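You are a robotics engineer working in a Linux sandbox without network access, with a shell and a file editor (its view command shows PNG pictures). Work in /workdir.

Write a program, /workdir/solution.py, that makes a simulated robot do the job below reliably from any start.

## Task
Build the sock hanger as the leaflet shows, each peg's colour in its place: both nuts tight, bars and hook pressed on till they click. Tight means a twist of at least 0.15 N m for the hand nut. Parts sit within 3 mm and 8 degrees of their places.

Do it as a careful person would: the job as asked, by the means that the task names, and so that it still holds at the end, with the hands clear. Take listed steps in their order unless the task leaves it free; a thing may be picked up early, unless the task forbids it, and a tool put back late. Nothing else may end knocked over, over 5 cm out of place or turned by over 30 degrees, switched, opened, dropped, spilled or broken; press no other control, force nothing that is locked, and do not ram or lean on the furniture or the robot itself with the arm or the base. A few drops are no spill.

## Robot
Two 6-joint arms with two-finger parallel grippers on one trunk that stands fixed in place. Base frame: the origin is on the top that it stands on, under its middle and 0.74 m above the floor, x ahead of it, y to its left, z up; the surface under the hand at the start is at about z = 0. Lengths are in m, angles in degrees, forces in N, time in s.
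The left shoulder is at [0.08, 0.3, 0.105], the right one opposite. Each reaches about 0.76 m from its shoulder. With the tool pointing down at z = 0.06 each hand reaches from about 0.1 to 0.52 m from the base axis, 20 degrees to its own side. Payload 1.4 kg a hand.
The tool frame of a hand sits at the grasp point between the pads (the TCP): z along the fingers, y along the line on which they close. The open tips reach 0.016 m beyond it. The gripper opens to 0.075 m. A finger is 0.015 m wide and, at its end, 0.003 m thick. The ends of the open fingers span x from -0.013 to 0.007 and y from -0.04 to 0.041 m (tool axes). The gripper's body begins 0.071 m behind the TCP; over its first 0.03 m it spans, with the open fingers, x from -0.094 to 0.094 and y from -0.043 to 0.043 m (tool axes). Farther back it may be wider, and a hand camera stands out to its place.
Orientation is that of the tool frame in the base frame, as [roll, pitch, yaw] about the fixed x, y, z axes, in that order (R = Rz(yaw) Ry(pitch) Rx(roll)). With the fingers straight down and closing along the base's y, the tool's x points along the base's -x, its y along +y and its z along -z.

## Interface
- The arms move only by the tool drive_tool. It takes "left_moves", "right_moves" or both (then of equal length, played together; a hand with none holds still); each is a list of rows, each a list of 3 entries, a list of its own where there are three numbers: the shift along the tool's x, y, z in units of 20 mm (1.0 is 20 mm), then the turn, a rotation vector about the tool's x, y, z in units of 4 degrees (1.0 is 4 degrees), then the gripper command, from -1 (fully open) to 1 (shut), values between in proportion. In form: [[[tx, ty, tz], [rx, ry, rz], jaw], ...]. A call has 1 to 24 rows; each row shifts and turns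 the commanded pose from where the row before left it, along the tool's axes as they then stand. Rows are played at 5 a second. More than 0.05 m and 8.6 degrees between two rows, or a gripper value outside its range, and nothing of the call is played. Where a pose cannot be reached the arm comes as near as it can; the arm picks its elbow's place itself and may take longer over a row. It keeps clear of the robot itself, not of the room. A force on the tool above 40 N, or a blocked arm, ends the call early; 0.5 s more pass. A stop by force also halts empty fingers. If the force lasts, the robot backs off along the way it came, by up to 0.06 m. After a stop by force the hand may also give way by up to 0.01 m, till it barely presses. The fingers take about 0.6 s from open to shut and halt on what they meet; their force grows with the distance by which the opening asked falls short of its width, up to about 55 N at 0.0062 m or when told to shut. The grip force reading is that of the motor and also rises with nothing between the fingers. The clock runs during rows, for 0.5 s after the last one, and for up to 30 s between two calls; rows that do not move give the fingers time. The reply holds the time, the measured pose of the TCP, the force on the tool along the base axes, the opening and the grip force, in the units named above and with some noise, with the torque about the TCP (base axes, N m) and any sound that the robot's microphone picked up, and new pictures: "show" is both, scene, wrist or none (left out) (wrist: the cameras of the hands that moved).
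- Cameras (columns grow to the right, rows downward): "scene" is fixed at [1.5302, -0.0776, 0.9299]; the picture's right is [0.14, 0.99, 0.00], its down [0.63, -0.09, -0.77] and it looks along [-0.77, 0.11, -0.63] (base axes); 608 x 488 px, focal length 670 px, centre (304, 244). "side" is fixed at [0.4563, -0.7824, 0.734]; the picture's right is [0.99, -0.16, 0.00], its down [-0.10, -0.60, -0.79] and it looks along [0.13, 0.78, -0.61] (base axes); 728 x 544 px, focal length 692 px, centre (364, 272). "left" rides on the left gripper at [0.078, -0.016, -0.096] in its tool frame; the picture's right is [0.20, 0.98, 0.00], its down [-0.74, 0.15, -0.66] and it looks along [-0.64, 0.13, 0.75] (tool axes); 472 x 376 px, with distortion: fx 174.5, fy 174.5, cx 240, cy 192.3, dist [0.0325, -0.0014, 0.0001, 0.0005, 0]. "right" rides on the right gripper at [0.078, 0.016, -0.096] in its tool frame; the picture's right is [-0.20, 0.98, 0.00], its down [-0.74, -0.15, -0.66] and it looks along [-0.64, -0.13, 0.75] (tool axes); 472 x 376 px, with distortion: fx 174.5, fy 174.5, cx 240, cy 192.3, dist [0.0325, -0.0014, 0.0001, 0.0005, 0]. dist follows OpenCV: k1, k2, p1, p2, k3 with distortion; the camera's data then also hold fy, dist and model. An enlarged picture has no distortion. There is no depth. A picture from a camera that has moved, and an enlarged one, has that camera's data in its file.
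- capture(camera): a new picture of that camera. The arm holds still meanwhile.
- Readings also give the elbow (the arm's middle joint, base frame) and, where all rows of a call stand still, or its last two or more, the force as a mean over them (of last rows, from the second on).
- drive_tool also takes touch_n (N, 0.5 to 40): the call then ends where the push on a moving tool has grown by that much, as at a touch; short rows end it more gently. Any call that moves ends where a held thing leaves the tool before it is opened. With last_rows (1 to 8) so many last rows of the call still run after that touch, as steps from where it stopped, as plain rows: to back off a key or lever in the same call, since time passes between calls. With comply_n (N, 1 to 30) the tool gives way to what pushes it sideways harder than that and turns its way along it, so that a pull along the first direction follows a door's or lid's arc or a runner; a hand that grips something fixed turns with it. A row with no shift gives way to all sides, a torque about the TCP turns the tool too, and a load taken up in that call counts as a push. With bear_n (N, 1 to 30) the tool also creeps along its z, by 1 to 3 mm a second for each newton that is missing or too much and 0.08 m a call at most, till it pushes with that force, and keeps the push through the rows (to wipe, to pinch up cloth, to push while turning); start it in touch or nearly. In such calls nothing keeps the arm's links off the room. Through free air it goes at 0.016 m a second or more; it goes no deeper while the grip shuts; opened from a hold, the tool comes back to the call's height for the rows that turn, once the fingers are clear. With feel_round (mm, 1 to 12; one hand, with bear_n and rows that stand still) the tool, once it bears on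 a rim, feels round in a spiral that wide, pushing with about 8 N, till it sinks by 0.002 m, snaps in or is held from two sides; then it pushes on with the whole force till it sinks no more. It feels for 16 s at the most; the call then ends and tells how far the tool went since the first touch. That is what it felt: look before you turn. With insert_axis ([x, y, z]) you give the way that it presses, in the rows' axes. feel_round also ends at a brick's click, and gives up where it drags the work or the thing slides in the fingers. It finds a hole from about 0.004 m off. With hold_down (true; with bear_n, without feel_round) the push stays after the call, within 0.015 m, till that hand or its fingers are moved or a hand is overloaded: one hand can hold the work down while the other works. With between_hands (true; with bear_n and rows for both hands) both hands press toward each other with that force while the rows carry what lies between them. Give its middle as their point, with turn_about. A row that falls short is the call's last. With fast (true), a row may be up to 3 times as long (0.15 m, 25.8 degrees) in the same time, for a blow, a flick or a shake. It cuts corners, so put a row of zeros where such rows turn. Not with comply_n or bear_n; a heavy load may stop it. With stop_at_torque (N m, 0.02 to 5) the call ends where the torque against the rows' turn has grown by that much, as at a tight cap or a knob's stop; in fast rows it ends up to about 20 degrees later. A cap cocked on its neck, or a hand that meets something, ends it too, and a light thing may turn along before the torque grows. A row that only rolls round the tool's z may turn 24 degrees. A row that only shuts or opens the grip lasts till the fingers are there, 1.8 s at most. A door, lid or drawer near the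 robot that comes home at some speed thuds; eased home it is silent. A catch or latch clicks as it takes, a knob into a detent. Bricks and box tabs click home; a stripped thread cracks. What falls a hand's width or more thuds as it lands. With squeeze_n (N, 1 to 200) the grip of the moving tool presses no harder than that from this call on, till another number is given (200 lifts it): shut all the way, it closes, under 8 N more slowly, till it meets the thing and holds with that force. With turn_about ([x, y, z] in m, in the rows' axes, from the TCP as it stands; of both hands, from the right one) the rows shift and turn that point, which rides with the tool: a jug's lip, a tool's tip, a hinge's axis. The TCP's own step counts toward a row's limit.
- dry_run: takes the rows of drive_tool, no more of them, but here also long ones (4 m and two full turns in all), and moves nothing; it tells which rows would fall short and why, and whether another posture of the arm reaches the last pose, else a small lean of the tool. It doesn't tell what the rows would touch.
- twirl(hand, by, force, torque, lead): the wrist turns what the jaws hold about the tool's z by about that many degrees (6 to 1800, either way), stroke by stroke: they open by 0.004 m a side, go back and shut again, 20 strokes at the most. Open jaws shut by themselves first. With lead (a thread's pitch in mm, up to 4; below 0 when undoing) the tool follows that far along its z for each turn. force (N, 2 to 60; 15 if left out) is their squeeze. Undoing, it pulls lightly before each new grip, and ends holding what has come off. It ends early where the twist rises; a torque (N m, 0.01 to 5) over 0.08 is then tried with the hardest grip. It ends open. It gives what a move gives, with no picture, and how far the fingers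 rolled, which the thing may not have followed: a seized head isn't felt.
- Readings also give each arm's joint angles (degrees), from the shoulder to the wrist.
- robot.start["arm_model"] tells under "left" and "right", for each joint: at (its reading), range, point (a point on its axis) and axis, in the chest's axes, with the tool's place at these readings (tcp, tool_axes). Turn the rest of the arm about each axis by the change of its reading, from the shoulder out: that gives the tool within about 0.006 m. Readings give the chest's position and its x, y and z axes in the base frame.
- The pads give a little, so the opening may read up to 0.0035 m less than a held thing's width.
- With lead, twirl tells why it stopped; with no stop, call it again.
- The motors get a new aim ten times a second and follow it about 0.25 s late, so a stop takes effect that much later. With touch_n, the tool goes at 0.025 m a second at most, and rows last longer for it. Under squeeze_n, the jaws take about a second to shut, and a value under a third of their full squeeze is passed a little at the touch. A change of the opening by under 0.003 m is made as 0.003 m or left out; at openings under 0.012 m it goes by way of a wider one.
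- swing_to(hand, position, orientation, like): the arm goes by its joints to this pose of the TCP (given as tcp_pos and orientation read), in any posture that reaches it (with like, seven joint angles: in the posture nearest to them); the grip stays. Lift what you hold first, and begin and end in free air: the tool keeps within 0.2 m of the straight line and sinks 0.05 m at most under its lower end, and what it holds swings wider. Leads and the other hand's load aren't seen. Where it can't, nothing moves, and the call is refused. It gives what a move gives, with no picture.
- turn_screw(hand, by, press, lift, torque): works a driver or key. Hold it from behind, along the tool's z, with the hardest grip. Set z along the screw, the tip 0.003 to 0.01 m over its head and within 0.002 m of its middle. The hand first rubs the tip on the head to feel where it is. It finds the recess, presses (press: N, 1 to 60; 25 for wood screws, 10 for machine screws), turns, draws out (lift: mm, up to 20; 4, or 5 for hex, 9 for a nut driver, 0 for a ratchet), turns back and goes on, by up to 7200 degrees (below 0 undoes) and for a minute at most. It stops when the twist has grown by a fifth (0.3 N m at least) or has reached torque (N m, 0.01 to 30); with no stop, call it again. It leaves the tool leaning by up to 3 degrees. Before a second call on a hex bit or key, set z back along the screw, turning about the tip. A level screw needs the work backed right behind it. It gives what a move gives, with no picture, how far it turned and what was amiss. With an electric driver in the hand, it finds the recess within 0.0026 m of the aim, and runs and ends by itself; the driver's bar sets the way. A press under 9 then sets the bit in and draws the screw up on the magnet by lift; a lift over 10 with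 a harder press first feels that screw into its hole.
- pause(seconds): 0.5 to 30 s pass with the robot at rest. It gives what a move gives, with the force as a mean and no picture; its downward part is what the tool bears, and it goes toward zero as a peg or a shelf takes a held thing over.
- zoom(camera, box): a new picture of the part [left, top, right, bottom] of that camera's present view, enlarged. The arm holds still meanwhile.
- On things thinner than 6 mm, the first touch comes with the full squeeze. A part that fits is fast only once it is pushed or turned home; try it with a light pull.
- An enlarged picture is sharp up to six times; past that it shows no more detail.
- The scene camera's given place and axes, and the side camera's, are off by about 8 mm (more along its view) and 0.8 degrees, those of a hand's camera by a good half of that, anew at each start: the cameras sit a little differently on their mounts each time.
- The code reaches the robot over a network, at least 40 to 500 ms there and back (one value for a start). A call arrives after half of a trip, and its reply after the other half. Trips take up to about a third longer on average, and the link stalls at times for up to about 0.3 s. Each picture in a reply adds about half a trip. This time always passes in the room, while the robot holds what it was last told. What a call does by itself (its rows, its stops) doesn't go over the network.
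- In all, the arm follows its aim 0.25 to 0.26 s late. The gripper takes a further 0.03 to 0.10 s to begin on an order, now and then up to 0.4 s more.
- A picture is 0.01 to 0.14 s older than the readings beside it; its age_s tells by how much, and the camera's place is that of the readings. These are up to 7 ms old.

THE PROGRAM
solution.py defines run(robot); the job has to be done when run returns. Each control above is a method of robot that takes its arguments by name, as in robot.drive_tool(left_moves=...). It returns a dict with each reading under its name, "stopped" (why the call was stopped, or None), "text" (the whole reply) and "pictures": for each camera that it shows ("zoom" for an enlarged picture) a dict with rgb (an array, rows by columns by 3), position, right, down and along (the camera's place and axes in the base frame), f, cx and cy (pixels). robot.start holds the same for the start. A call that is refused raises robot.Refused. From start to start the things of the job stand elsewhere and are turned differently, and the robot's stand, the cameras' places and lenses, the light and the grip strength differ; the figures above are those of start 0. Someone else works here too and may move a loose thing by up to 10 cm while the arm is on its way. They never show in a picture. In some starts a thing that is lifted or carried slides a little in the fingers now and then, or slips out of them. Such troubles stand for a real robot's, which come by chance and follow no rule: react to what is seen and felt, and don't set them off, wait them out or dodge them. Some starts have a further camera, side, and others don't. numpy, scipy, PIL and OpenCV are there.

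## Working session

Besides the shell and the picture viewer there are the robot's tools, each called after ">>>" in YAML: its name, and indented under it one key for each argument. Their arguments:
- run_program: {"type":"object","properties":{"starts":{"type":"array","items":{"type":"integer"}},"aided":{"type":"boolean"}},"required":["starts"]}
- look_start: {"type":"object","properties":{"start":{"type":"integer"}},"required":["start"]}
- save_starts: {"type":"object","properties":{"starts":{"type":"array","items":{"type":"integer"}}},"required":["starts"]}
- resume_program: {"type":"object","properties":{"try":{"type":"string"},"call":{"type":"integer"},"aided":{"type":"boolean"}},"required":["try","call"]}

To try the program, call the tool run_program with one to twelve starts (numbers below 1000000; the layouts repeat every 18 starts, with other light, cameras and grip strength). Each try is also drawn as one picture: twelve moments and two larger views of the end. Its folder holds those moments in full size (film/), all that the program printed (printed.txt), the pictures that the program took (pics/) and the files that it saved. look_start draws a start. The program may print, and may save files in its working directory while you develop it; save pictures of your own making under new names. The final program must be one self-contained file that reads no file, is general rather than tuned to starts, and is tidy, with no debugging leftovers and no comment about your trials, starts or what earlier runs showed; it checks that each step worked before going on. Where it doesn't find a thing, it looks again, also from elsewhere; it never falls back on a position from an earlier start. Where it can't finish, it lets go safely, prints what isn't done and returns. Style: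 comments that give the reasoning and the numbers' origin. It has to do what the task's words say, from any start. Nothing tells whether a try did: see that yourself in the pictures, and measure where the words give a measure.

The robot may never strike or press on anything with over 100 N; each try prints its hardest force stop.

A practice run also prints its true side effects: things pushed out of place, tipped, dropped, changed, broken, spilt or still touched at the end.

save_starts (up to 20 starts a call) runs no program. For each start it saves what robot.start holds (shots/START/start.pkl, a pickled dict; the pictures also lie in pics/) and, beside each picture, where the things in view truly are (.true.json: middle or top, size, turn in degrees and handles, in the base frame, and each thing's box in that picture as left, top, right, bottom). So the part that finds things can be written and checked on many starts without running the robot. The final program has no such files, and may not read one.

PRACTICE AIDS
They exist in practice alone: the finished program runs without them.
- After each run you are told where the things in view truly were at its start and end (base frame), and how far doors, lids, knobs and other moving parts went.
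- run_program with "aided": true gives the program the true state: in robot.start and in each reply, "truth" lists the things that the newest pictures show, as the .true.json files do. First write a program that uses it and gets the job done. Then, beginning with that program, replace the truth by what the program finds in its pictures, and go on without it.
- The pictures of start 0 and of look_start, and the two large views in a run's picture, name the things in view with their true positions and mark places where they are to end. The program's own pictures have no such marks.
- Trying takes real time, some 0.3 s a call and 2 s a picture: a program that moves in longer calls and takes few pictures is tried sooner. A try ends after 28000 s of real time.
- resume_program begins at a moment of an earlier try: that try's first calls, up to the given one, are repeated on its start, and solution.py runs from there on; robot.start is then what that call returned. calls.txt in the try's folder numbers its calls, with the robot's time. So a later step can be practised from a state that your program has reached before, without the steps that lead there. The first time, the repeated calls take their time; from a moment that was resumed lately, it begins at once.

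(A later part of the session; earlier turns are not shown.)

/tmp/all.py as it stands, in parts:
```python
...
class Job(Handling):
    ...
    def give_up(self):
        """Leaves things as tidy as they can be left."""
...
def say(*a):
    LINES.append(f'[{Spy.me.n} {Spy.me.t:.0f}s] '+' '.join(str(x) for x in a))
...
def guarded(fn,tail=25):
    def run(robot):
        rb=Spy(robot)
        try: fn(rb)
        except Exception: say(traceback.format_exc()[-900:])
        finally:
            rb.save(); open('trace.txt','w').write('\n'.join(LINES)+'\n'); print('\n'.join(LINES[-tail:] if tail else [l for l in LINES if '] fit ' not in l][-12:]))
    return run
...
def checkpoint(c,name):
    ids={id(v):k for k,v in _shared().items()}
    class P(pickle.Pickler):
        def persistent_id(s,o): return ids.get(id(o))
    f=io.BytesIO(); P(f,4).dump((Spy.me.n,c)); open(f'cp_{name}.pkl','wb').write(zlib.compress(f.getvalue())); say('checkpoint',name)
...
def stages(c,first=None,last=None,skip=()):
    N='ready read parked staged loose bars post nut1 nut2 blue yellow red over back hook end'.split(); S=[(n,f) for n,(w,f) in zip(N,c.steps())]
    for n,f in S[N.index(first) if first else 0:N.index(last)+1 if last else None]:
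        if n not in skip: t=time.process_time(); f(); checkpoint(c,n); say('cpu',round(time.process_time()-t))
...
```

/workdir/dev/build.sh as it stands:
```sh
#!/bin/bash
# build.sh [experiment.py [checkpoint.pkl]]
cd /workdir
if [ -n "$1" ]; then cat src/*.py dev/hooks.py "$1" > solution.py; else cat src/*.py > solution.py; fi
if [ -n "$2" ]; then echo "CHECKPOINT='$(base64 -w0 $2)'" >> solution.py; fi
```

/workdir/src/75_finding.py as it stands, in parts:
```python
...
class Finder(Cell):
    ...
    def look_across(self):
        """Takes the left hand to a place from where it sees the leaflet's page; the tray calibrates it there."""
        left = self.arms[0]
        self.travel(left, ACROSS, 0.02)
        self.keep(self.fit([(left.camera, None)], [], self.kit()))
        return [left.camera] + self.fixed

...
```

>>> run_program:
  starts: [28,29,593456]

```text
start 28: the program ran to its end; ended at 64 s after 40 calls; force stops 0; side effects: none; picture: runs/048_start28/film.png
truly, at the start (base frame, m): hanging peg middle [0.387, 0.187, 0.055], turned 135.0 degrees; hanging peg middle [0.29, 0.089, 0.055], turned 135.0 degrees; hanging peg middle [0.324, 0.185, 0.055], turned 135.0 degrees; hanging peg middle [0.42, 0.219, 0.055], turned 135.0 degrees; hanging peg middle [0.322, 0.122, 0.055], turned 135.0 degrees; hanging peg middle [0.356, 0.218, 0.055], turned 135.0 degrees; hanging peg middle [0.259, 0.12, 0.055], turned 135.0 degrees; hanging peg middle [0.355, 0.154, 0.055], turned 135.0 degrees; hanging peg middle [0.389, 0.25, 0.055], turned 135.0 degrees; hanging peg middle [0.291, 0.153, 0.055], turned 135.0 degrees; hanger post middle [0.318, 0.269, 0.038], turned -135.0 degrees; cross bar middle [0.761, -0.252, 0.027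], turned 135.0 degrees; cross bar middle [0.732, -0.223, 0.027], turned 135.0 degrees; cross bar middle [0.703, -0.194, 0.027], turned 135.0 degrees; cross bar middle [0.674, -0.165, 0.027], turned 135.0 degrees; hand nut middle [0.608, 0.042, 0.019], turned 135.0 degrees
truly, at the end (base frame, m): hanging peg middle [0.387, 0.187, 0.055], turned 135.0 degrees; hanging peg middle [0.29, 0.089, 0.055], turned 135.0 degrees; hanging peg middle [0.324, 0.185, 0.055], turned 135.0 degrees; hanging peg middle [0.42, 0.219, 0.055], turned 135.0 degrees; hanging peg middle [0.322, 0.122, 0.055], turned 135.0 degrees; hanging peg middle [0.356, 0.218, 0.055], turned 135.0 degrees; hanging peg middle [0.259, 0.12, 0.055], turned 135.0 degrees; hanging peg middle [0.355, 0.154, 0.055], turned 135.0 degrees; hanging peg middle [0.389, 0.25, 0.055], turned 135.0 degrees; hanging peg middle [0.291, 0.153, 0.055], turned 135.0 degrees; hanger post middle [0.318, 0.269, 0.038], turned -135.0 degrees; cross bar middle [0.761, -0.252, 0.027], turned 135.0 degrees; cross bar middle [0.732, -0.223, 0.027], turned 135.0 degrees; cross bar middle [0.703, -0.194, 0.027], turned 135.0 degrees; cross bar middle [0.674, -0.165, 0.027], turned 135.0 degrees; hand nut middle [0.608, 0.042, 0.019], turned 135.0 degrees
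[40 63s] END [-2.01  0.98  0.   -0.    0.    0.04] [ -76.14 -165.2     0.      0.      0.     -5.97] ('blue', 'yellow', 'red')

start 29: the program ran to its end; ended at 72 s after 40 calls; force stops 0; side effects: none; picture: runs/048_start29/film.png
truly, at the start (base frame, m): hanging peg middle [0.388, 0.187, 0.055], turned 135.0 degrees; hanging peg middle [0.29, 0.089, 0.055], turned 135.0 degrees; hanging peg middle [0.324, 0.185, 0.055], turned 135.0 degrees; hanging peg middle [0.42, 0.219, 0.055], turned 135.0 degrees; hanging peg middle [0.322, 0.122, 0.055], turned 135.0 degrees; hanging peg middle [0.356, 0.218, 0.055], turned 135.0 degrees; hanging peg middle [0.259, 0.12, 0.055], turned 135.0 degrees; hanging peg middle [0.355, 0.154, 0.055], turned 135.0 degrees; hanging peg middle [0.389, 0.25, 0.055], turned 135.0 degrees; hanging peg middle [0.291, 0.153, 0.055], turned 135.0 degrees; hanger post middle [0.318, 0.269, 0.038], turned -135.0 degrees; cross bar middle [0.761, -0.252, 0.027], turned 135.0 degrees; cross bar middle [0.732, -0.223, 0.027], turned 135.0 degrees; cross bar middle [0.703, -0.194, 0.027], turned 135.0 degrees; cross bar middle [0.674, -0.165, 0.027], turned 135.0 degrees; hand nut middle [0.608, 0.042, 0.019], turned 135.0 degrees
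truly, at the end (base frame, m): hanging peg middle [0.388, 0.187, 0.055], turned 135.0 degrees; hanging peg middle [0.29, 0.089, 0.055], turned 135.0 degrees; hanging peg middle [0.324, 0.185, 0.055], turned 135.0 degrees; hanging peg middle [0.42, 0.219, 0.055], turned 135.0 degrees; hanging peg middle [0.322, 0.122, 0.055], turned 135.0 degrees; hanging peg middle [0.356, 0.218, 0.055], turned 135.0 degrees; hanging peg middle [0.259, 0.12, 0.055], turned 135.0 degrees; hanging peg middle [0.355, 0.154, 0.055], turned 135.0 degrees; hanging peg middle [0.389, 0.25, 0.055], turned 135.0 degrees; hanging peg middle [0.291, 0.153, 0.055], turned 135.0 degrees; hanger post middle [0.318, 0.269, 0.038], turned -135.0 degrees; cross bar middle [0.761, -0.252, 0.027], turned 135.0 degrees; cross bar middle [0.732, -0.223, 0.027], turned 135.0 degrees; cross bar middle [0.703, -0.194, 0.027], turned 135.0 degrees; cross bar middle [0.674, -0.165, 0.027], turned 135.0 degrees; hand nut middle [0.608, 0.042, 0.019], turned 135.0 degrees
[40 70s] END [0.39 1.69 0.   0.   0.   0.2 ] [ -57.92 -161.55    0.      0.      0.     -9.58] ('blue', 'yellow', 'red')

start 593456: the program ran to its end; ended at 60 s after 40 calls; force stops 0; side effects: none; picture: runs/048_start593456/film.png
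truly, at the start (base frame, m): hanging peg middle [0.388, 0.186, 0.055], turned 135.0 degrees; hanging peg middle [0.29, 0.089, 0.055], turned 135.0 degrees; hanging peg middle [0.324, 0.185, 0.055], turned 135.0 degrees; hanging peg middle [0.42, 0.219, 0.055], turned 135.0 degrees; hanging peg middle [0.323, 0.121, 0.055], turned 135.0 degrees; hanging peg middle [0.357, 0.217, 0.055], turned 135.0 degrees; hanging peg middle [0.259, 0.12, 0.055], turned 135.0 degrees; hanging peg middle [0.355, 0.154, 0.055], turned 135.0 degrees; hanging peg middle [0.389, 0.25, 0.055], turned 135.0 degrees; hanging peg middle [0.292, 0.152, 0.055], turned 135.0 degrees; hanger post middle [0.318, 0.269, 0.038], turned -135.0 degrees; cross bar middle [0.761, -0.252, 0.027], turned 135.0 degrees; cross bar middle [0.732, -0.223, 0.027], turned 135.0 degrees; cross bar middle [0.703, -0.194, 0.027], turned 135.0 degrees; cross bar middle [0.674, -0.165, 0.027], turned 135.0 degrees; hand nut middle [0.608, 0.042, 0.019], turned 135.0 degrees
truly, at the end (base frame, m): hanging peg middle [0.388, 0.186, 0.055], turned 135.0 degrees; hanging peg middle [0.29, 0.089, 0.055], turned 135.0 degrees; hanging peg middle [0.324, 0.185, 0.055], turned 135.0 degrees; hanging peg middle [0.42, 0.219, 0.055], turned 135.0 degrees; hanging peg middle [0.323, 0.121, 0.055], turned 135.0 degrees; hanging peg middle [0.357, 0.217, 0.055], turned 135.0 degrees; hanging peg middle [0.259, 0.12, 0.055], turned 135.0 degrees; hanging peg middle [0.355, 0.154, 0.055], turned 135.0 degrees; hanging peg middle [0.389, 0.25, 0.055], turned 135.0 degrees; hanging peg middle [0.292, 0.152, 0.055], turned 135.0 degrees; hanger post middle [0.318, 0.269, 0.038], turned -135.0 degrees; cross bar middle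 [0.761, -0.252, 0.027], turned 135.0 degrees; cross bar middle [0.732, -0.223, 0.027], turned 135.0 degrees; cross bar middle [0.703, -0.194, 0.027], turned 135.0 degrees; cross bar middle [0.674, -0.165, 0.027], turned 135.0 degrees; hand nut middle [0.608, 0.042, 0.019], turned 135.0 degrees
[40 60s] END [ 0.29  5.15  0.   -0.   -0.    0.84] [ -84.39 -173.84    0.     -0.      0.      7.74] ('blue', 'yellow', 'red')
```

```bash
cd /workdir; for s in 28 29 593456; do grep "\] leaflet\|\] pin\|colours\|BAD.*left\|locate [hp]" runs/048_start$s/trace.txt | cut -c1-150; done
rm -rf dev/src_049; cp -r src dev/src_049; cat > dev/e32.py <<'EOF'
def main(rb):
    c=Job(rb); rb.cell=c
    try: stages(c)
    except Exception:
        say(traceback.format_exc()[-500:]); checkpoint(c,'fail'); c.give_up()
run=guarded(main,1)
EOF
dev/build.sh dev/e32.py
```

```text
[2 0s] fit 4 0.40/70 BAD[0.4] leaflet:43.1,1.2(0.40/70) cpu0.0
[2 0s] fit 11 0.42/69 BAD[0.42] leaflet:23.4,7.1(0.42/69) cpu0.0
[2 0s] leaflet 0.75
[3 0s] pin 0.7142857142857143 49 [ -2.21 -19.13  -0.    -0.    -0.    -0.19]
[11 10s] fit 20 0.38/71 BAD[0.38] leaflet:7.5,2.0(0.38/71) cpu0.0
[11 10s] fit 22 0.40/67 BAD[0.4] leaflet:4.1,0.1(0.40/67) cpu0.0
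[11 10s] fit 24 0.32/75 BAD[0.32] leaflet:7.8,1.4(0.32/75) cpu0.0
[11 10s] fit 25 0.43/77 BAD[0.43] leaflet:36.0,8.0(0.43/77) cpu0.0
[11 10s] leaflet 0.75
[16 18s] fit 29 0.43/157 BAD[0.3, 0.56] leaflet:63.8,3.6(0.43/157) cpu0.0
[16 18s] fit 31 0.45/157 BAD[0.34, 0.54] leaflet:85.8,2.7(0.45/157) cpu0.0
[16 18s] fit 34 0.59/160 BAD[0.43, 0.77] leaflet:30.7,1.2(0.59/160) cpu0.0
[16 18s] fit 41 0.42/77 BAD[0.0, 0.42] leaflet:42.2,7.5(0.42/77) cpu0.0
[16 18s] fit 45 0.29/75 BAD[0.0, 0.29] leaflet:6.5,2.0(0.29/75) cpu0.0
[16 18s] fit 46 0.36/67 BAD[0.0, 0.36] leaflet:20.6,0.0(0.36/67) cpu0.0
[16 18s] leaflet 0.686046511627907
[34 45s] locate hook 1.14 [-335.12  -85.09    8.      0.     -0.      0.52]
[34 45s] locate post 1.08 [-334.92   55.31    8.      0.      0.    -90.06]
[35 45s] colours ('red', 'yellow', 'blue') [3.67 3.54 3.69] [3.56 3.67 3.69]
[39 63s] leaflet [ -76.14 -165.2     0.      0.      0.     -5.97]
[40 63s] colours ('blue', 'yellow', 'red') [1.8  1.99 2.34] [6.35 5.2  2.34]
[2 0s] fit 5 0.31/59 BAD[0.31] leaflet:15.5,9.6(0.31/59) cpu0.0
[2 0s] fit 7 0.17/54 BAD[0.17] leaflet:15.4,0.9(0.17/54) cpu0.0
[2 0s] fit 8 0.13/55 BAD[0.13] leaflet:18.2,1.4(0.13/55) cpu0.0
[2 0s] fit 9 0.35/62 BAD[0.35] leaflet:30.8,5.2(0.35/62) cpu0.0
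[2 0s] fit 10 0.34/64 BAD[0.34] leaflet:14.6,3.1(0.34/64) cpu0.0
[2 0s] fit 13 0.38/63 BAD[0.38] leaflet:21.5,4.7(0.38/63) cpu0.0
[2 0s] leaflet 0.75
[3 0s] pin 0.9166666666666666 24 [ 2.47  5.58  0.    0.   -0.   -0.12]
[11 12s] fit 17 0.36/67 BAD[0.36] leaflet:28.3,6.2(0.36/67) cpu0.0
[11 12s] fit 20 0.39/64 BAD[0.39] leaflet:32.2,4.3(0.39/64) cpu0.0
[11 12s] fit 21 0.10/58 BAD[0.1] leaflet:14.2,3.1(0.10/58) cpu0.0
[11 12s] fit 22 0.25/60 BAD[0.25] leaflet:13.9,8.7(0.25/60) cpu0.0
[11 12s] fit 24 0.12/56 BAD[0.12] leaflet:16.4,0.5(0.12/56) cpu0.0
[11 12s] leaflet 0.75
[16 20s] fit 29 0.50/169 BAD[0.36, 0.61] leaflet:37.7,3.6(0.50/169) cpu0.0
[16 20s] fit 33 0.50/169 BAD[0.36, 0.61] leaflet:9.6,4.4(0.50/169) cpu0.0
[16 20s] fit 35 0.42/140 BAD[0.26, 0.54] leaflet:62.6,5.4(0.42/140) cpu0.0
[16 20s] fit 37 0.43/138 BAD[0.31, 0.52] leaflet:60.5,4.9(0.43/138) cpu0.0
[16 20s] fit 38 0.27/141 BAD[0.19, 0.34] leaflet:53.4,12.6(0.27/141) cpu0.0
[16 20s] fit 39 0.25/103 BAD[0.22, 0.28] leaflet:5.1,4.6(0.25/103) cpu0.0
[16 20s] fit 40 0.35/62 BAD[0.26, 0.46] leaflet:49.1,0.4(0.35/62) cpu0.0
[16 20s] fit 41 0.45/163 BAD[0.16, 0.7] leaflet:34.0,10.5(0.45/163) cpu0.0
[16 20s] fit 42 0.31/133 BAD[0.24, 0.37] leaflet:57.7,10.8(0.31/133) cpu0.0
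[16 20s] fit 43 0.27/104 BAD[0.24, 0.29] leaflet:15.1,9.6(0.27/104) cpu0.0
[16 20s] fit 44 0.43/163 BAD[0.25, 0.58] leaflet:22.3,5.7(0.43/163) cpu0.0
[16 20s] fit 45 0.42/163 BAD[0.23, 0.58] leaflet:16.4,8.9(0.42/163) cpu0.0
[16 20s] fit 46 0.36/64 BAD[0.26, 0.48] leaflet:42.8,3.6(0.36/64) cpu0.0
[16 20s] fit 47 0.19/93 BAD[0.32, 0.1] leaflet:26.5,0.7(0.19/93) cpu0.0
[16 20s] leaflet 0.6480446927374302
[34 52s] locate hook 1.28 [-335.01  -84.91    8.      0.     -0.      0.74]
[34 52s] locate post 1.26 [-334.99   55.21    8.      0.     -0.    -90.13]
[35 52s] colours ('red', 'yellow', 'blue') [3.55 3.07 3.75] [3.75 3.07 3.55]
[39 70s] leaflet [ -57.92 -161.55    0.      0.      0.     -9.58]
[40 70s] colours ('blue', 'yellow', 'red') [2.6  1.78 2.76] [5.44 1.78 5.14]
[2 0s] leaflet 0.75
[3 0s] pin 1.0 4 [-9.86 -3.92 -0.   -0.   -0.    0.08]
[11 9s] leaflet 0.75
[16 17s] fit 28 0.41/133 BAD[0.34, 0.56] leaflet:61.7,9.0(0.41/133) cpu0.0
[16 17s] fit 29 0.38/152 BAD[0.34, 0.43] leaflet:40.6,9.2(0.38/152) cpu0.0
[16 17s] fit 30 0.40/111 BAD[0.33, 0.5] leaflet:30.7,7.9(0.40/111) cpu0.0
[16 17s] fit 35 0.32/142 BAD[0.31, 0.32] leaflet:26.5,6.2(0.32/142) cpu0.0
[16 17s] fit 36 0.36/111 BAD[0.31, 0.43] leaflet:40.0,10.6(0.36/111) cpu0.0
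[16 17s] fit 37 0.27/96 BAD[0.29, 0.25] leaflet:21.8,14.6(0.27/96) cpu0.0
[16 17s] fit 40 0.37/169 BAD[0.46, 0.28] leaflet:29.0,2.8(0.37/169) cpu0.0
[16 17s] fit 41 0.46/156 BAD[0.36, 0.52] leaflet:56.6,3.3(0.46/156) cpu0.0
[16 17s] leaflet 0.7413793103448276
[34 42s] locate hook 1.24 [-335.01  -85.1     8.      0.      0.     -0.17]
[34 42s] locate post 1.22 [-334.99   54.99    8.      0.      0.    -90.06]
[35 42s] colours ('blue', 'yellow', 'red') [3.49 3.26 3.57] [3.49 3.61 3.27]
[39 60s] leaflet [ -84.39 -173.84    0.     -0.      0.      7.74]
[40 60s] colours ('blue', 'yellow', 'red') [0.94 1.85 1.28] [7.12 6.35 1.28]
```

>>> run_program:
  starts: [28,29,593456,999999,19,57,617,715678,482345,500,30,31]

```text
start 28: the program ran to its end; ended at 1422 s after 1048 calls; force stops 0; side effects: none; picture: runs/049_start28/film.png
truly, at the start (base frame, m): hanging peg middle [0.387, 0.187, 0.055], turned 135.0 degrees; hanging peg middle [0.29, 0.089, 0.055], turned 135.0 degrees; hanging peg middle [0.324, 0.185, 0.055], turned 135.0 degrees; hanging peg middle [0.42, 0.219, 0.055], turned 135.0 degrees; hanging peg middle [0.322, 0.122, 0.055], turned 135.0 degrees; hanging peg middle [0.356, 0.218, 0.055], turned 135.0 degrees; hanging peg middle [0.259, 0.12, 0.055], turned 135.0 degrees; hanging peg middle [0.355, 0.154, 0.055], turned 135.0 degrees; hanging peg middle [0.389, 0.25, 0.055], turned 135.0 degrees; hanging peg middle [0.291, 0.153, 0.055], turned 135.0 degrees; hanger post middle [0.318, 0.269, 0.038], turned -135.0 degrees; cross bar middle [0.761, -0.252, 0.027], turned 135.0 degrees; cross bar middle [0.732, -0.223, 0.027], turned 135.0 degrees; cross bar middle [0.703, -0.194, 0.027], turned 135.0 degrees; cross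 bar middle [0.674, -0.165, 0.027], turned 135.0 degrees; hand nut middle [0.608, 0.042, 0.019], turned 135.0 degrees
truly, at the end (base frame, m): hanging peg middle [0.477, 0.146, 0.081], turned 135.0 degrees; hanging peg middle [0.548, -0.162, 0.081], turned 133.0 degrees; hanging peg middle [0.666, -0.048, 0.081], turned 134.0 degrees; hanging peg middle [0.36, 0.03, 0.081], turned 135.0 degrees; hanging peg middle [0.516, 0.106, 0.081], turned 134.0 degrees; hanging peg middle [0.627, -0.008, 0.081], turned 135.0 degrees; hanging peg middle [0.511, -0.124, 0.081], turned 135.0 degrees; hanging peg middle [0.399, -0.009, 0.081], turned 134.0 degrees; hanging peg middle [0.394, 0.113, 0.067], turned 134.0 degrees; hanging peg middle [0.632, -0.13, 0.067], turned 134.0 degrees; hanger post middle [0.513, -0.009, 0.117], turned 134.0 degrees; cross bar middle [0.607, -0.105, 0.095], turned 134.0 degrees; cross bar middle [0.569, -0.066, 0.095], turned 135.0 degrees; cross bar middle [0.457, 0.049, 0.095], turned 134.0 degrees; cross bar middle [0.419, 0.088, 0.095], turned 135.0 degrees; hand nut middle [0.486, 0.019, 0.106], turned 149.0 degrees
[1048 1420s] cpu 1

start 29: the program ran to its end; ended at 1678 s after 1061 calls; force stops 0; side effects: none; picture: runs/049_start29/film.png
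truly, at the start (base frame, m): hanging peg middle [0.388, 0.187, 0.055], turned 135.0 degrees; hanging peg middle [0.29, 0.089, 0.055], turned 135.0 degrees; hanging peg middle [0.324, 0.185, 0.055], turned 135.0 degrees; hanging peg middle [0.42, 0.219, 0.055], turned 135.0 degrees; hanging peg middle [0.322, 0.122, 0.055], turned 135.0 degrees; hanging peg middle [0.356, 0.218, 0.055], turned 135.0 degrees; hanging peg middle [0.259, 0.12, 0.055], turned 135.0 degrees; hanging peg middle [0.355, 0.154, 0.055], turned 135.0 degrees; hanging peg middle [0.389, 0.25, 0.055], turned 135.0 degrees; hanging peg middle [0.291, 0.153, 0.055], turned 135.0 degrees; hanger post middle [0.318, 0.269, 0.038], turned -135.0 degrees; cross bar middle [0.761, -0.252, 0.027], turned 135.0 degrees; cross bar middle [0.732, -0.223, 0.027], turned 135.0 degrees; cross bar middle [0.703, -0.194, 0.027], turned 135.0 degrees; cross bar middle [0.674, -0.165, 0.027], turned 135.0 degrees; hand nut middle [0.608, 0.042, 0.019], turned 135.0 degrees
truly, at the end (base frame, m): hanging peg middle [0.478, 0.146, 0.081], turned 135.0 degrees; hanging peg middle [0.548, -0.162, 0.081], turned 135.0 degrees; hanging peg middle [0.667, -0.049, 0.081], turned 134.0 degrees; hanging peg middle [0.361, 0.031, 0.081], turned 134.0 degrees; hanging peg middle [0.517, 0.106, 0.081], turned 134.0 degrees; hanging peg middle [0.628, -0.009, 0.081], turned 134.0 degrees; hanging peg middle [0.51, -0.124, 0.081], turned 134.0 degrees; hanging peg middle [0.399, -0.008, 0.081], turned 134.0 degrees; hanging peg middle [0.395, 0.113, 0.067], turned 134.0 degrees; hanging peg middle [0.632, -0.13, 0.067], turned 134.0 degrees; hanger post middle [0.513, -0.009, 0.117], turned 134.0 degrees; cross bar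 middle [0.607, -0.105, 0.095], turned 134.0 degrees; cross bar middle [0.569, -0.066, 0.095], turned 134.0 degrees; cross bar middle [0.458, 0.049, 0.095], turned 134.0 degrees; cross bar middle [0.419, 0.088, 0.095], turned 134.0 degrees; hand nut middle [0.487, 0.019, 0.106], turned 148.0 degrees
the nut is not where it was
[1061 1676s] cpu 1

start 593456: the program ran to its end; ended at 173 s after 163 calls; force stops 0; side effects: peg airer leaflet on the floor; picture: runs/049_start593456/film.png
truly, at the start (base frame, m): hanging peg middle [0.388, 0.186, 0.055], turned 135.0 degrees; hanging peg middle [0.29, 0.089, 0.055], turned 135.0 degrees; hanging peg middle [0.324, 0.185, 0.055], turned 135.0 degrees; hanging peg middle [0.42, 0.219, 0.055], turned 135.0 degrees; hanging peg middle [0.323, 0.121, 0.055], turned 135.0 degrees; hanging peg middle [0.357, 0.217, 0.055], turned 135.0 degrees; hanging peg middle [0.259, 0.12, 0.055], turned 135.0 degrees; hanging peg middle [0.355, 0.154, 0.055], turned 135.0 degrees; hanging peg middle [0.389, 0.25, 0.055], turned 135.0 degrees; hanging peg middle [0.292, 0.152, 0.055], turned 135.0 degrees; hanger post middle [0.318, 0.269, 0.038], turned -135.0 degrees; cross bar middle [0.761, -0.252, 0.027], turned 135.0 degrees; cross bar middle [0.732, -0.223, 0.027], turned 135.0 degrees; cross bar middle [0.703, -0.194, 0.027], turned 135.0 degrees; cross bar middle [0.674, -0.165, 0.027], turned 135.0 degrees; hand nut middle [0.608, 0.042, 0.019], turned 135.0 degrees
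truly, at the end (base frame, m): hanging peg middle [0.388, 0.186, 0.055], turned 135.0 degrees; hanging peg middle [0.29, 0.089, 0.055], turned 135.0 degrees; hanging peg middle [0.324, 0.185, 0.055], turned 135.0 degrees; hanging peg middle [0.42, 0.219, 0.055], turned 136.0 degrees; hanging peg middle [0.323, 0.121, 0.055], turned 135.0 degrees; hanging peg middle [0.357, 0.217, 0.055], turned 135.0 degrees; hanging peg middle [0.259, 0.12, 0.055], turned 135.0 degrees; hanging peg middle [0.355, 0.154, 0.055], turned 135.0 degrees; hanging peg middle [0.389, 0.25, 0.055], turned 136.0 degrees; hanging peg middle [0.292, 0.152, 0.055], turned 135.0 degrees; hanger post middle [0.318, 0.269, 0.038], turned -135.0 degrees; cross bar middle [0.761, -0.252, 0.027], turned 135.0 degrees; cross bar middle [0.732, -0.223, 0.027], turned 135.0 degrees; cross bar middle [0.703, -0.194, 0.027], turned 135.0 degrees; cross bar middle [0.674, -0.165, 0.027], turned 135.0 degrees; hand nut middle [0.608, 0.042, 0.019], turned 135.0 degrees
the left arm was stopped: stopped in row 24 (left hand): the arm was blocked; the commanded pose is now the measured one
the leaflet is not where it was
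the leaflet is not where it was
the leaflet is not where it was
the leaflet is not where it was
the leaflet is not where it was
the leaflet is not where it was
the leaflet is not where it was
the leaflet is not where it was
the leaflet is not where it was
the leaflet is not where it was
the leaflet is not where it was
[162 164s] leaflet 0.55

start 999999: the program ran to its end; ended at 1456 s after 1076 calls; force stops 0; side effects: none; picture: runs/049_start999999/film.png
truly, at the start (base frame, m): hanging peg middle [0.388, 0.187, 0.055], turned 135.0 degrees; hanging peg middle [0.29, 0.089, 0.055], turned 135.0 degrees; hanging peg middle [0.324, 0.186, 0.055], turned 135.0 degrees; hanging peg middle [0.42, 0.219, 0.055], turned 135.0 degrees; hanging peg middle [0.323, 0.122, 0.055], turned 135.0 degrees; hanging peg middle [0.357, 0.218, 0.055], turned 135.0 degrees; hanging peg middle [0.259, 0.121, 0.055], turned 135.0 degrees; hanging peg middle [0.355, 0.154, 0.055], turned 135.0 degrees; hanging peg middle [0.389, 0.251, 0.055], turned 135.0 degrees; hanging peg middle [0.292, 0.153, 0.055], turned 135.0 degrees; hanger post middle [0.319, 0.269, 0.038], turned -135.0 degrees; cross bar middle [0.761, -0.252, 0.027], turned 135.0 degrees; cross bar middle [0.732, -0.223, 0.027], turned 135.0 degrees; cross bar middle [0.703, -0.194, 0.027], turned 135.0 degrees; cross bar middle [0.674, -0.165, 0.027], turned 135.0 degrees; hand nut middle [0.608, 0.043, 0.019], turned 135.0 degrees
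truly, at the end (base frame, m): hanging peg middle [0.478, 0.145, 0.081], turned 134.0 degrees; hanging peg middle [0.549, -0.163, 0.081], turned 134.0 degrees; hanging peg middle [0.667, -0.048, 0.081], turned 134.0 degrees; hanging peg middle [0.361, 0.03, 0.081], turned 134.0 degrees; hanging peg middle [0.399, -0.008, 0.081], turned 134.0 degrees; hanging peg middle [0.629, -0.009, 0.081], turned 134.0 degrees; hanging peg middle [0.511, -0.123, 0.081], turned 134.0 degrees; hanging peg middle [0.517, 0.105, 0.081], turned 134.0 degrees; hanging peg middle [0.395, 0.113, 0.067], turned 134.0 degrees; hanging peg middle [0.633, -0.131, 0.067], turned 134.0 degrees; hanger post middle [0.514, -0.009, 0.117], turned 134.0 degrees; cross bar middle [0.608, -0.106, 0.095], turned 134.0 degrees; cross bar middle [0.569, -0.066, 0.095], turned 134.0 degrees; cross bar middle [0.458, 0.048, 0.095], turned 134.0 degrees; cross bar middle [0.419, 0.088, 0.095], turned 134.0 degrees; hand nut middle [0.487, 0.018, 0.106], turned 143.0 degrees
[1076 1454s] cpu 1

start 19: the program ran to its end; ended at 2314 s after 896 calls; force stops 0; side effects: none; picture: runs/049_start19/film.png
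truly, at the start (base frame, m): hanging peg middle [0.387, 0.187, 0.055], turned 135.0 degrees; hanging peg middle [0.29, 0.089, 0.055], turned 135.0 degrees; hanging peg middle [0.324, 0.185, 0.055], turned 135.0 degrees; hanging peg middle [0.42, 0.219, 0.055], turned 135.0 degrees; hanging peg middle [0.322, 0.122, 0.055], turned 135.0 degrees; hanging peg middle [0.356, 0.218, 0.055], turned 135.0 degrees; hanging peg middle [0.259, 0.12, 0.055], turned 135.0 degrees; hanging peg middle [0.355, 0.154, 0.055], turned 135.0 degrees; hanging peg middle [0.389, 0.25, 0.055], turned 135.0 degrees; hanging peg middle [0.291, 0.153, 0.055], turned 135.0 degrees; hanger post middle [0.318, 0.269, 0.038], turned -135.0 degrees; cross bar middle [0.761, -0.252, 0.027], turned 135.0 degrees; cross bar middle [0.732, -0.223, 0.027], turned 135.0 degrees; cross bar middle [0.703, -0.194, 0.027], turned 135.0 degrees; cross bar middle [0.674, -0.165, 0.027], turned 135.0 degrees; hand nut middle [0.608, 0.042, 0.019], turned 135.0 degrees
truly, at the end (base frame, m): hanging peg middle [0.388, 0.187, 0.055], turned 135.0 degrees; hanging peg middle [0.291, 0.09, 0.055], turned 135.0 degrees; hanging peg middle [0.325, 0.186, 0.055], turned 135.0 degrees; hanging peg middle [0.42, 0.219, 0.055], turned 135.0 degrees; hanging peg middle [0.323, 0.122, 0.055], turned 135.0 degrees; hanging peg middle [0.357, 0.218, 0.055], turned 135.0 degrees; hanging peg middle [0.26, 0.121, 0.055], turned 135.0 degrees; hanging peg middle [0.356, 0.155, 0.055], turned 135.0 degrees; hanging peg middle [0.389, 0.25, 0.055], turned 135.0 degrees; hanging peg middle [0.292, 0.153, 0.055], turned 135.0 degrees; hanger post middle [0.318, 0.267, 0.038], turned -135.0 degrees; cross bar middle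 [0.575, -0.181, 0.049], turned -5.0 degrees; cross bar middle [0.574, -0.062, 0.096], turned 133.0 degrees; cross bar middle [0.46, 0.051, 0.096], turned 135.0 degrees; cross bar middle [0.421, 0.089, 0.096], turned 135.0 degrees; hand nut middle [0.607, 0.042, 0.019], turned 135.0 degrees
the bar is not where it was left
the bar is not seen in the hand
there is no place to leave the bar
the bar is not where it was
the bar is not where it was
the bar is not where it was
the bar is not where it was
the bar is not where it was
the bar is not where it was
the bar is not where it was
the bar is not where it was
the bar is not where it was
the right arm would not move (it found no way there; nothing moved)
the bar is not where it was
the bar is not where it was
the jaws did not close on the bar
the jaws did not close on the bar
the jaws did not close on the bar
the bar is not where it was
the jaws did not close on the bar
the jaws did not close on the bar
the bar is not where it was
the bar is not where it was
the bar is not where it was
the bar is not where it was
[894 2307s] leaflet [-102.41 -194.34   -0.      0.     -0.01    6.13]

start 57: the program ran to its end; ended at 1495 s after 1078 calls; force stops 0; side effects: none; picture: runs/049_start57/film.png
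truly, at the start (base frame, m): hanging peg middle [0.387, 0.187, 0.055], turned 135.0 degrees; hanging peg middle [0.29, 0.089, 0.055], turned 135.0 degrees; hanging peg middle [0.324, 0.185, 0.055], turned 135.0 degrees; hanging peg middle [0.42, 0.219, 0.055], turned 135.0 degrees; hanging peg middle [0.322, 0.122, 0.055], turned 135.0 degrees; hanging peg middle [0.356, 0.218, 0.055], turned 135.0 degrees; hanging peg middle [0.259, 0.12, 0.055], turned 135.0 degrees; hanging peg middle [0.355, 0.154, 0.055], turned 135.0 degrees; hanging peg middle [0.389, 0.25, 0.055], turned 135.0 degrees; hanging peg middle [0.291, 0.153, 0.055], turned 135.0 degrees; hanger post middle [0.318, 0.269, 0.038], turned -135.0 degrees; cross bar middle [0.761, -0.252, 0.027], turned 135.0 degrees; cross bar middle [0.732, -0.223, 0.027], turned 135.0 degrees; cross bar middle [0.703, -0.194, 0.027], turned 135.0 degrees; cross bar middle [0.674, -0.165, 0.027], turned 135.0 degrees; hand nut middle [0.608, 0.042, 0.019], turned 135.0 degrees
truly, at the end (base frame, m): hanging peg middle [0.477, 0.145, 0.081], turned 134.0 degrees; hanging peg middle [0.548, -0.164, 0.081], turned 135.0 degrees; hanging peg middle [0.666, -0.049, 0.081], turned 134.0 degrees; hanging peg middle [0.36, 0.03, 0.081], turned 134.0 degrees; hanging peg middle [0.509, -0.124, 0.081], turned 134.0 degrees; hanging peg middle [0.398, -0.009, 0.081], turned 134.0 degrees; hanging peg middle [0.628, -0.01, 0.081], turned 134.0 degrees; hanging peg middle [0.516, 0.105, 0.081], turned 134.0 degrees; hanging peg middle [0.394, 0.113, 0.067], turned 134.0 degrees; hanging peg middle [0.631, -0.131, 0.067], turned 134.0 degrees; hanger post middle [0.512, -0.009, 0.117], turned -46.0 degrees; cross bar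 middle [0.607, -0.106, 0.095], turned 134.0 degrees; cross bar middle [0.569, -0.067, 0.095], turned 134.0 degrees; cross bar middle [0.457, 0.048, 0.095], turned 134.0 degrees; cross bar middle [0.419, 0.087, 0.095], turned 134.0 degrees; hand nut middle [0.486, 0.018, 0.106], turned 141.0 degrees
[1078 1494s] cpu 1

start 617: the program ran to its end; ended at 1787 s after 1061 calls; force stops 0; side effects: none; picture: runs/049_start617/film.png
truly, at the start (base frame, m): hanging peg middle [0.387, 0.187, 0.055], turned 135.0 degrees; hanging peg middle [0.29, 0.089, 0.055], turned 135.0 degrees; hanging peg middle [0.324, 0.185, 0.055], turned 135.0 degrees; hanging peg middle [0.42, 0.219, 0.055], turned 135.0 degrees; hanging peg middle [0.322, 0.122, 0.055], turned 135.0 degrees; hanging peg middle [0.356, 0.218, 0.055], turned 135.0 degrees; hanging peg middle [0.259, 0.12, 0.055], turned 135.0 degrees; hanging peg middle [0.355, 0.154, 0.055], turned 135.0 degrees; hanging peg middle [0.389, 0.25, 0.055], turned 135.0 degrees; hanging peg middle [0.291, 0.153, 0.055], turned 135.0 degrees; hanger post middle [0.318, 0.269, 0.038], turned -135.0 degrees; cross bar middle [0.761, -0.252, 0.027], turned 135.0 degrees; cross bar middle [0.732, -0.223, 0.027], turned 135.0 degrees; cross bar middle [0.703, -0.194, 0.027], turned 135.0 degrees; cross bar middle [0.674, -0.165, 0.027], turned 135.0 degrees; hand nut middle [0.608, 0.042, 0.019], turned 135.0 degrees
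truly, at the end (base frame, m): hanging peg middle [0.479, 0.147, 0.081], turned 134.0 degrees; hanging peg middle [0.547, -0.161, 0.081], turned 133.0 degrees; hanging peg middle [0.667, -0.048, 0.081], turned 133.0 degrees; hanging peg middle [0.361, 0.032, 0.081], turned 134.0 degrees; hanging peg middle [0.399, -0.007, 0.081], turned 134.0 degrees; hanging peg middle [0.628, -0.008, 0.081], turned 134.0 degrees; hanging peg middle [0.51, -0.122, 0.081], turned 134.0 degrees; hanging peg middle [0.518, 0.107, 0.081], turned 134.0 degrees; hanging peg middle [0.396, 0.115, 0.067], turned 134.0 degrees; hanging peg middle [0.632, -0.13, 0.067], turned 134.0 degrees; hanger post middle [0.514, -0.008, 0.117], turned 134.0 degrees; cross bar middle [0.607, -0.105, 0.095], turned 133.0 degrees; cross bar middle [0.569, -0.065, 0.095], turned 134.0 degrees; cross bar middle [0.458, 0.05, 0.095], turned 134.0 degrees; cross bar middle [0.42, 0.09, 0.095], turned 134.0 degrees; hand nut middle [0.487, 0.02, 0.106], turned 131.0 degrees
[1061 1784s] cpu 1

start 715678: the program ran to its end; ended at 1464 s after 1023 calls; force stops 0; side effects: none; picture: runs/049_start715678/film.png
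truly, at the start (base frame, m): hanging peg middle [0.387, 0.187, 0.055], turned 135.0 degrees; hanging peg middle [0.29, 0.089, 0.055], turned 135.0 degrees; hanging peg middle [0.324, 0.185, 0.055], turned 135.0 degrees; hanging peg middle [0.42, 0.219, 0.055], turned 135.0 degrees; hanging peg middle [0.322, 0.122, 0.055], turned 135.0 degrees; hanging peg middle [0.356, 0.218, 0.055], turned 135.0 degrees; hanging peg middle [0.259, 0.12, 0.055], turned 135.0 degrees; hanging peg middle [0.355, 0.154, 0.055], turned 135.0 degrees; hanging peg middle [0.389, 0.25, 0.055], turned 135.0 degrees; hanging peg middle [0.291, 0.153, 0.055], turned 135.0 degrees; hanger post middle [0.318, 0.269, 0.038], turned -135.0 degrees; cross bar middle [0.761, -0.252, 0.027], turned 135.0 degrees; cross bar middle [0.732, -0.223, 0.027], turned 135.0 degrees; cross bar middle [0.703, -0.194, 0.027], turned 135.0 degrees; cross bar middle [0.674, -0.165, 0.027], turned 135.0 degrees; hand nut middle [0.608, 0.042, 0.019], turned 135.0 degrees
truly, at the end (base frame, m): hanging peg middle [0.479, 0.146, 0.081], turned 134.0 degrees; hanging peg middle [0.547, -0.163, 0.081], turned 133.0 degrees; hanging peg middle [0.666, -0.05, 0.081], turned 133.0 degrees; hanging peg middle [0.362, 0.031, 0.081], turned 134.0 degrees; hanging peg middle [0.399, -0.007, 0.081], turned 133.0 degrees; hanging peg middle [0.628, -0.01, 0.081], turned 132.0 degrees; hanging peg middle [0.509, -0.123, 0.081], turned 133.0 degrees; hanging peg middle [0.518, 0.105, 0.081], turned 133.0 degrees; hanging peg middle [0.396, 0.114, 0.067], turned 134.0 degrees; hanging peg middle [0.631, -0.132, 0.067], turned 134.0 degrees; hanger post middle [0.513, -0.009, 0.117], turned 133.0 degrees; cross bar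 middle [0.606, -0.106, 0.095], turned 133.0 degrees; cross bar middle [0.568, -0.067, 0.095], turned 133.0 degrees; cross bar middle [0.458, 0.049, 0.095], turned 133.0 degrees; cross bar middle [0.42, 0.089, 0.095], turned 134.0 degrees; hand nut middle [0.487, 0.019, 0.106], turned 141.0 degrees
[1023 1463s] cpu 1

start 482345: the program ran to its end; ended at 1463 s after 1070 calls; force stops 0; side effects: none; picture: runs/049_start482345/film.png
truly, at the start (base frame, m): hanging peg middle [0.387, 0.187, 0.055], turned 135.0 degrees; hanging peg middle [0.29, 0.089, 0.055], turned 135.0 degrees; hanging peg middle [0.324, 0.185, 0.055], turned 135.0 degrees; hanging peg middle [0.42, 0.219, 0.055], turned 135.0 degrees; hanging peg middle [0.322, 0.122, 0.055], turned 135.0 degrees; hanging peg middle [0.356, 0.218, 0.055], turned 135.0 degrees; hanging peg middle [0.259, 0.12, 0.055], turned 135.0 degrees; hanging peg middle [0.355, 0.154, 0.055], turned 135.0 degrees; hanging peg middle [0.389, 0.25, 0.055], turned 135.0 degrees; hanging peg middle [0.291, 0.153, 0.055], turned 135.0 degrees; hanger post middle [0.318, 0.269, 0.038], turned -135.0 degrees; cross bar middle [0.761, -0.252, 0.027], turned 135.0 degrees; cross bar middle [0.732, -0.223, 0.027], turned 135.0 degrees; cross bar middle [0.703, -0.194, 0.027], turned 135.0 degrees; cross bar middle [0.674, -0.165, 0.027], turned 135.0 degrees; hand nut middle [0.608, 0.042, 0.019], turned 135.0 degrees
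truly, at the end (base frame, m): hanging peg middle [0.478, 0.146, 0.081], turned 134.0 degrees; hanging peg middle [0.548, -0.162, 0.081], turned 134.0 degrees; hanging peg middle [0.666, -0.048, 0.081], turned 135.0 degrees; hanging peg middle [0.36, 0.031, 0.081], turned 135.0 degrees; hanging peg middle [0.51, -0.122, 0.081], turned 134.0 degrees; hanging peg middle [0.398, -0.008, 0.081], turned 135.0 degrees; hanging peg middle [0.628, -0.008, 0.081], turned 134.0 degrees; hanging peg middle [0.517, 0.106, 0.081], turned 134.0 degrees; hanging peg middle [0.394, 0.113, 0.067], turned 134.0 degrees; hanging peg middle [0.632, -0.13, 0.067], turned 134.0 degrees; hanger post middle [0.513, -0.008, 0.117], turned 134.0 degrees; cross bar middle [0.608, -0.104, 0.095], turned 134.0 degrees; cross bar middle [0.569, -0.065, 0.095], turned 134.0 degrees; cross bar middle [0.457, 0.049, 0.095], turned 134.0 degrees; cross bar middle [0.419, 0.089, 0.095], turned 135.0 degrees; hand nut middle [0.487, 0.019, 0.106], turned 146.0 degrees
the jaws did not close on the nut
the blue slipped from the fingers
the yellow slipped from the fingers
[1070 1462s] cpu 1

start 500: the program ran to its end; ended at 1868 s after 1053 calls; force stops 0; side effects: none; picture: runs/049_start500/film.png
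truly, at the start (base frame, m): hanging peg middle [0.387, 0.187, 0.055], turned 135.0 degrees; hanging peg middle [0.29, 0.089, 0.055], turned 135.0 degrees; hanging peg middle [0.324, 0.186, 0.055], turned 135.0 degrees; hanging peg middle [0.42, 0.219, 0.055], turned 135.0 degrees; hanging peg middle [0.323, 0.121, 0.055], turned 135.0 degrees; hanging peg middle [0.357, 0.217, 0.055], turned 135.0 degrees; hanging peg middle [0.259, 0.12, 0.055], turned 135.0 degrees; hanging peg middle [0.355, 0.154, 0.055], turned 135.0 degrees; hanging peg middle [0.389, 0.25, 0.055], turned 135.0 degrees; hanging peg middle [0.291, 0.153, 0.055], turned 135.0 degrees; hanger post middle [0.318, 0.269, 0.038], turned -135.0 degrees; cross bar middle [0.761, -0.252, 0.027], turned 135.0 degrees; cross bar middle [0.732, -0.223, 0.027], turned 135.0 degrees; cross bar middle [0.703, -0.194, 0.027], turned 135.0 degrees; cross bar middle [0.674, -0.165, 0.027], turned 135.0 degrees; hand nut middle [0.608, 0.042, 0.019], turned 135.0 degrees
truly, at the end (base frame, m): hanging peg middle [0.477, 0.146, 0.081], turned 134.0 degrees; hanging peg middle [0.547, -0.161, 0.081], turned 134.0 degrees; hanging peg middle [0.665, -0.048, 0.081], turned 134.0 degrees; hanging peg middle [0.359, 0.031, 0.081], turned 135.0 degrees; hanging peg middle [0.509, -0.122, 0.081], turned 134.0 degrees; hanging peg middle [0.398, -0.007, 0.081], turned 134.0 degrees; hanging peg middle [0.627, -0.008, 0.081], turned 134.0 degrees; hanging peg middle [0.515, 0.106, 0.081], turned 134.0 degrees; hanging peg middle [0.394, 0.114, 0.067], turned 134.0 degrees; hanging peg middle [0.63, -0.13, 0.067], turned 134.0 degrees; hanger post middle [0.512, -0.007, 0.117], turned 134.0 degrees; cross bar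 middle [0.606, -0.104, 0.095], turned 134.0 degrees; cross bar middle [0.568, -0.065, 0.095], turned 134.0 degrees; cross bar middle [0.456, 0.049, 0.095], turned 134.0 degrees; cross bar middle [0.418, 0.089, 0.095], turned 134.0 degrees; hand nut middle [0.485, 0.019, 0.106], turned 134.0 degrees
the bar slipped from the fingers
[1053 1865s] cpu 1

start 30: the simulator could not run this start; take another

start 31: the simulator could not run this start; take another
```

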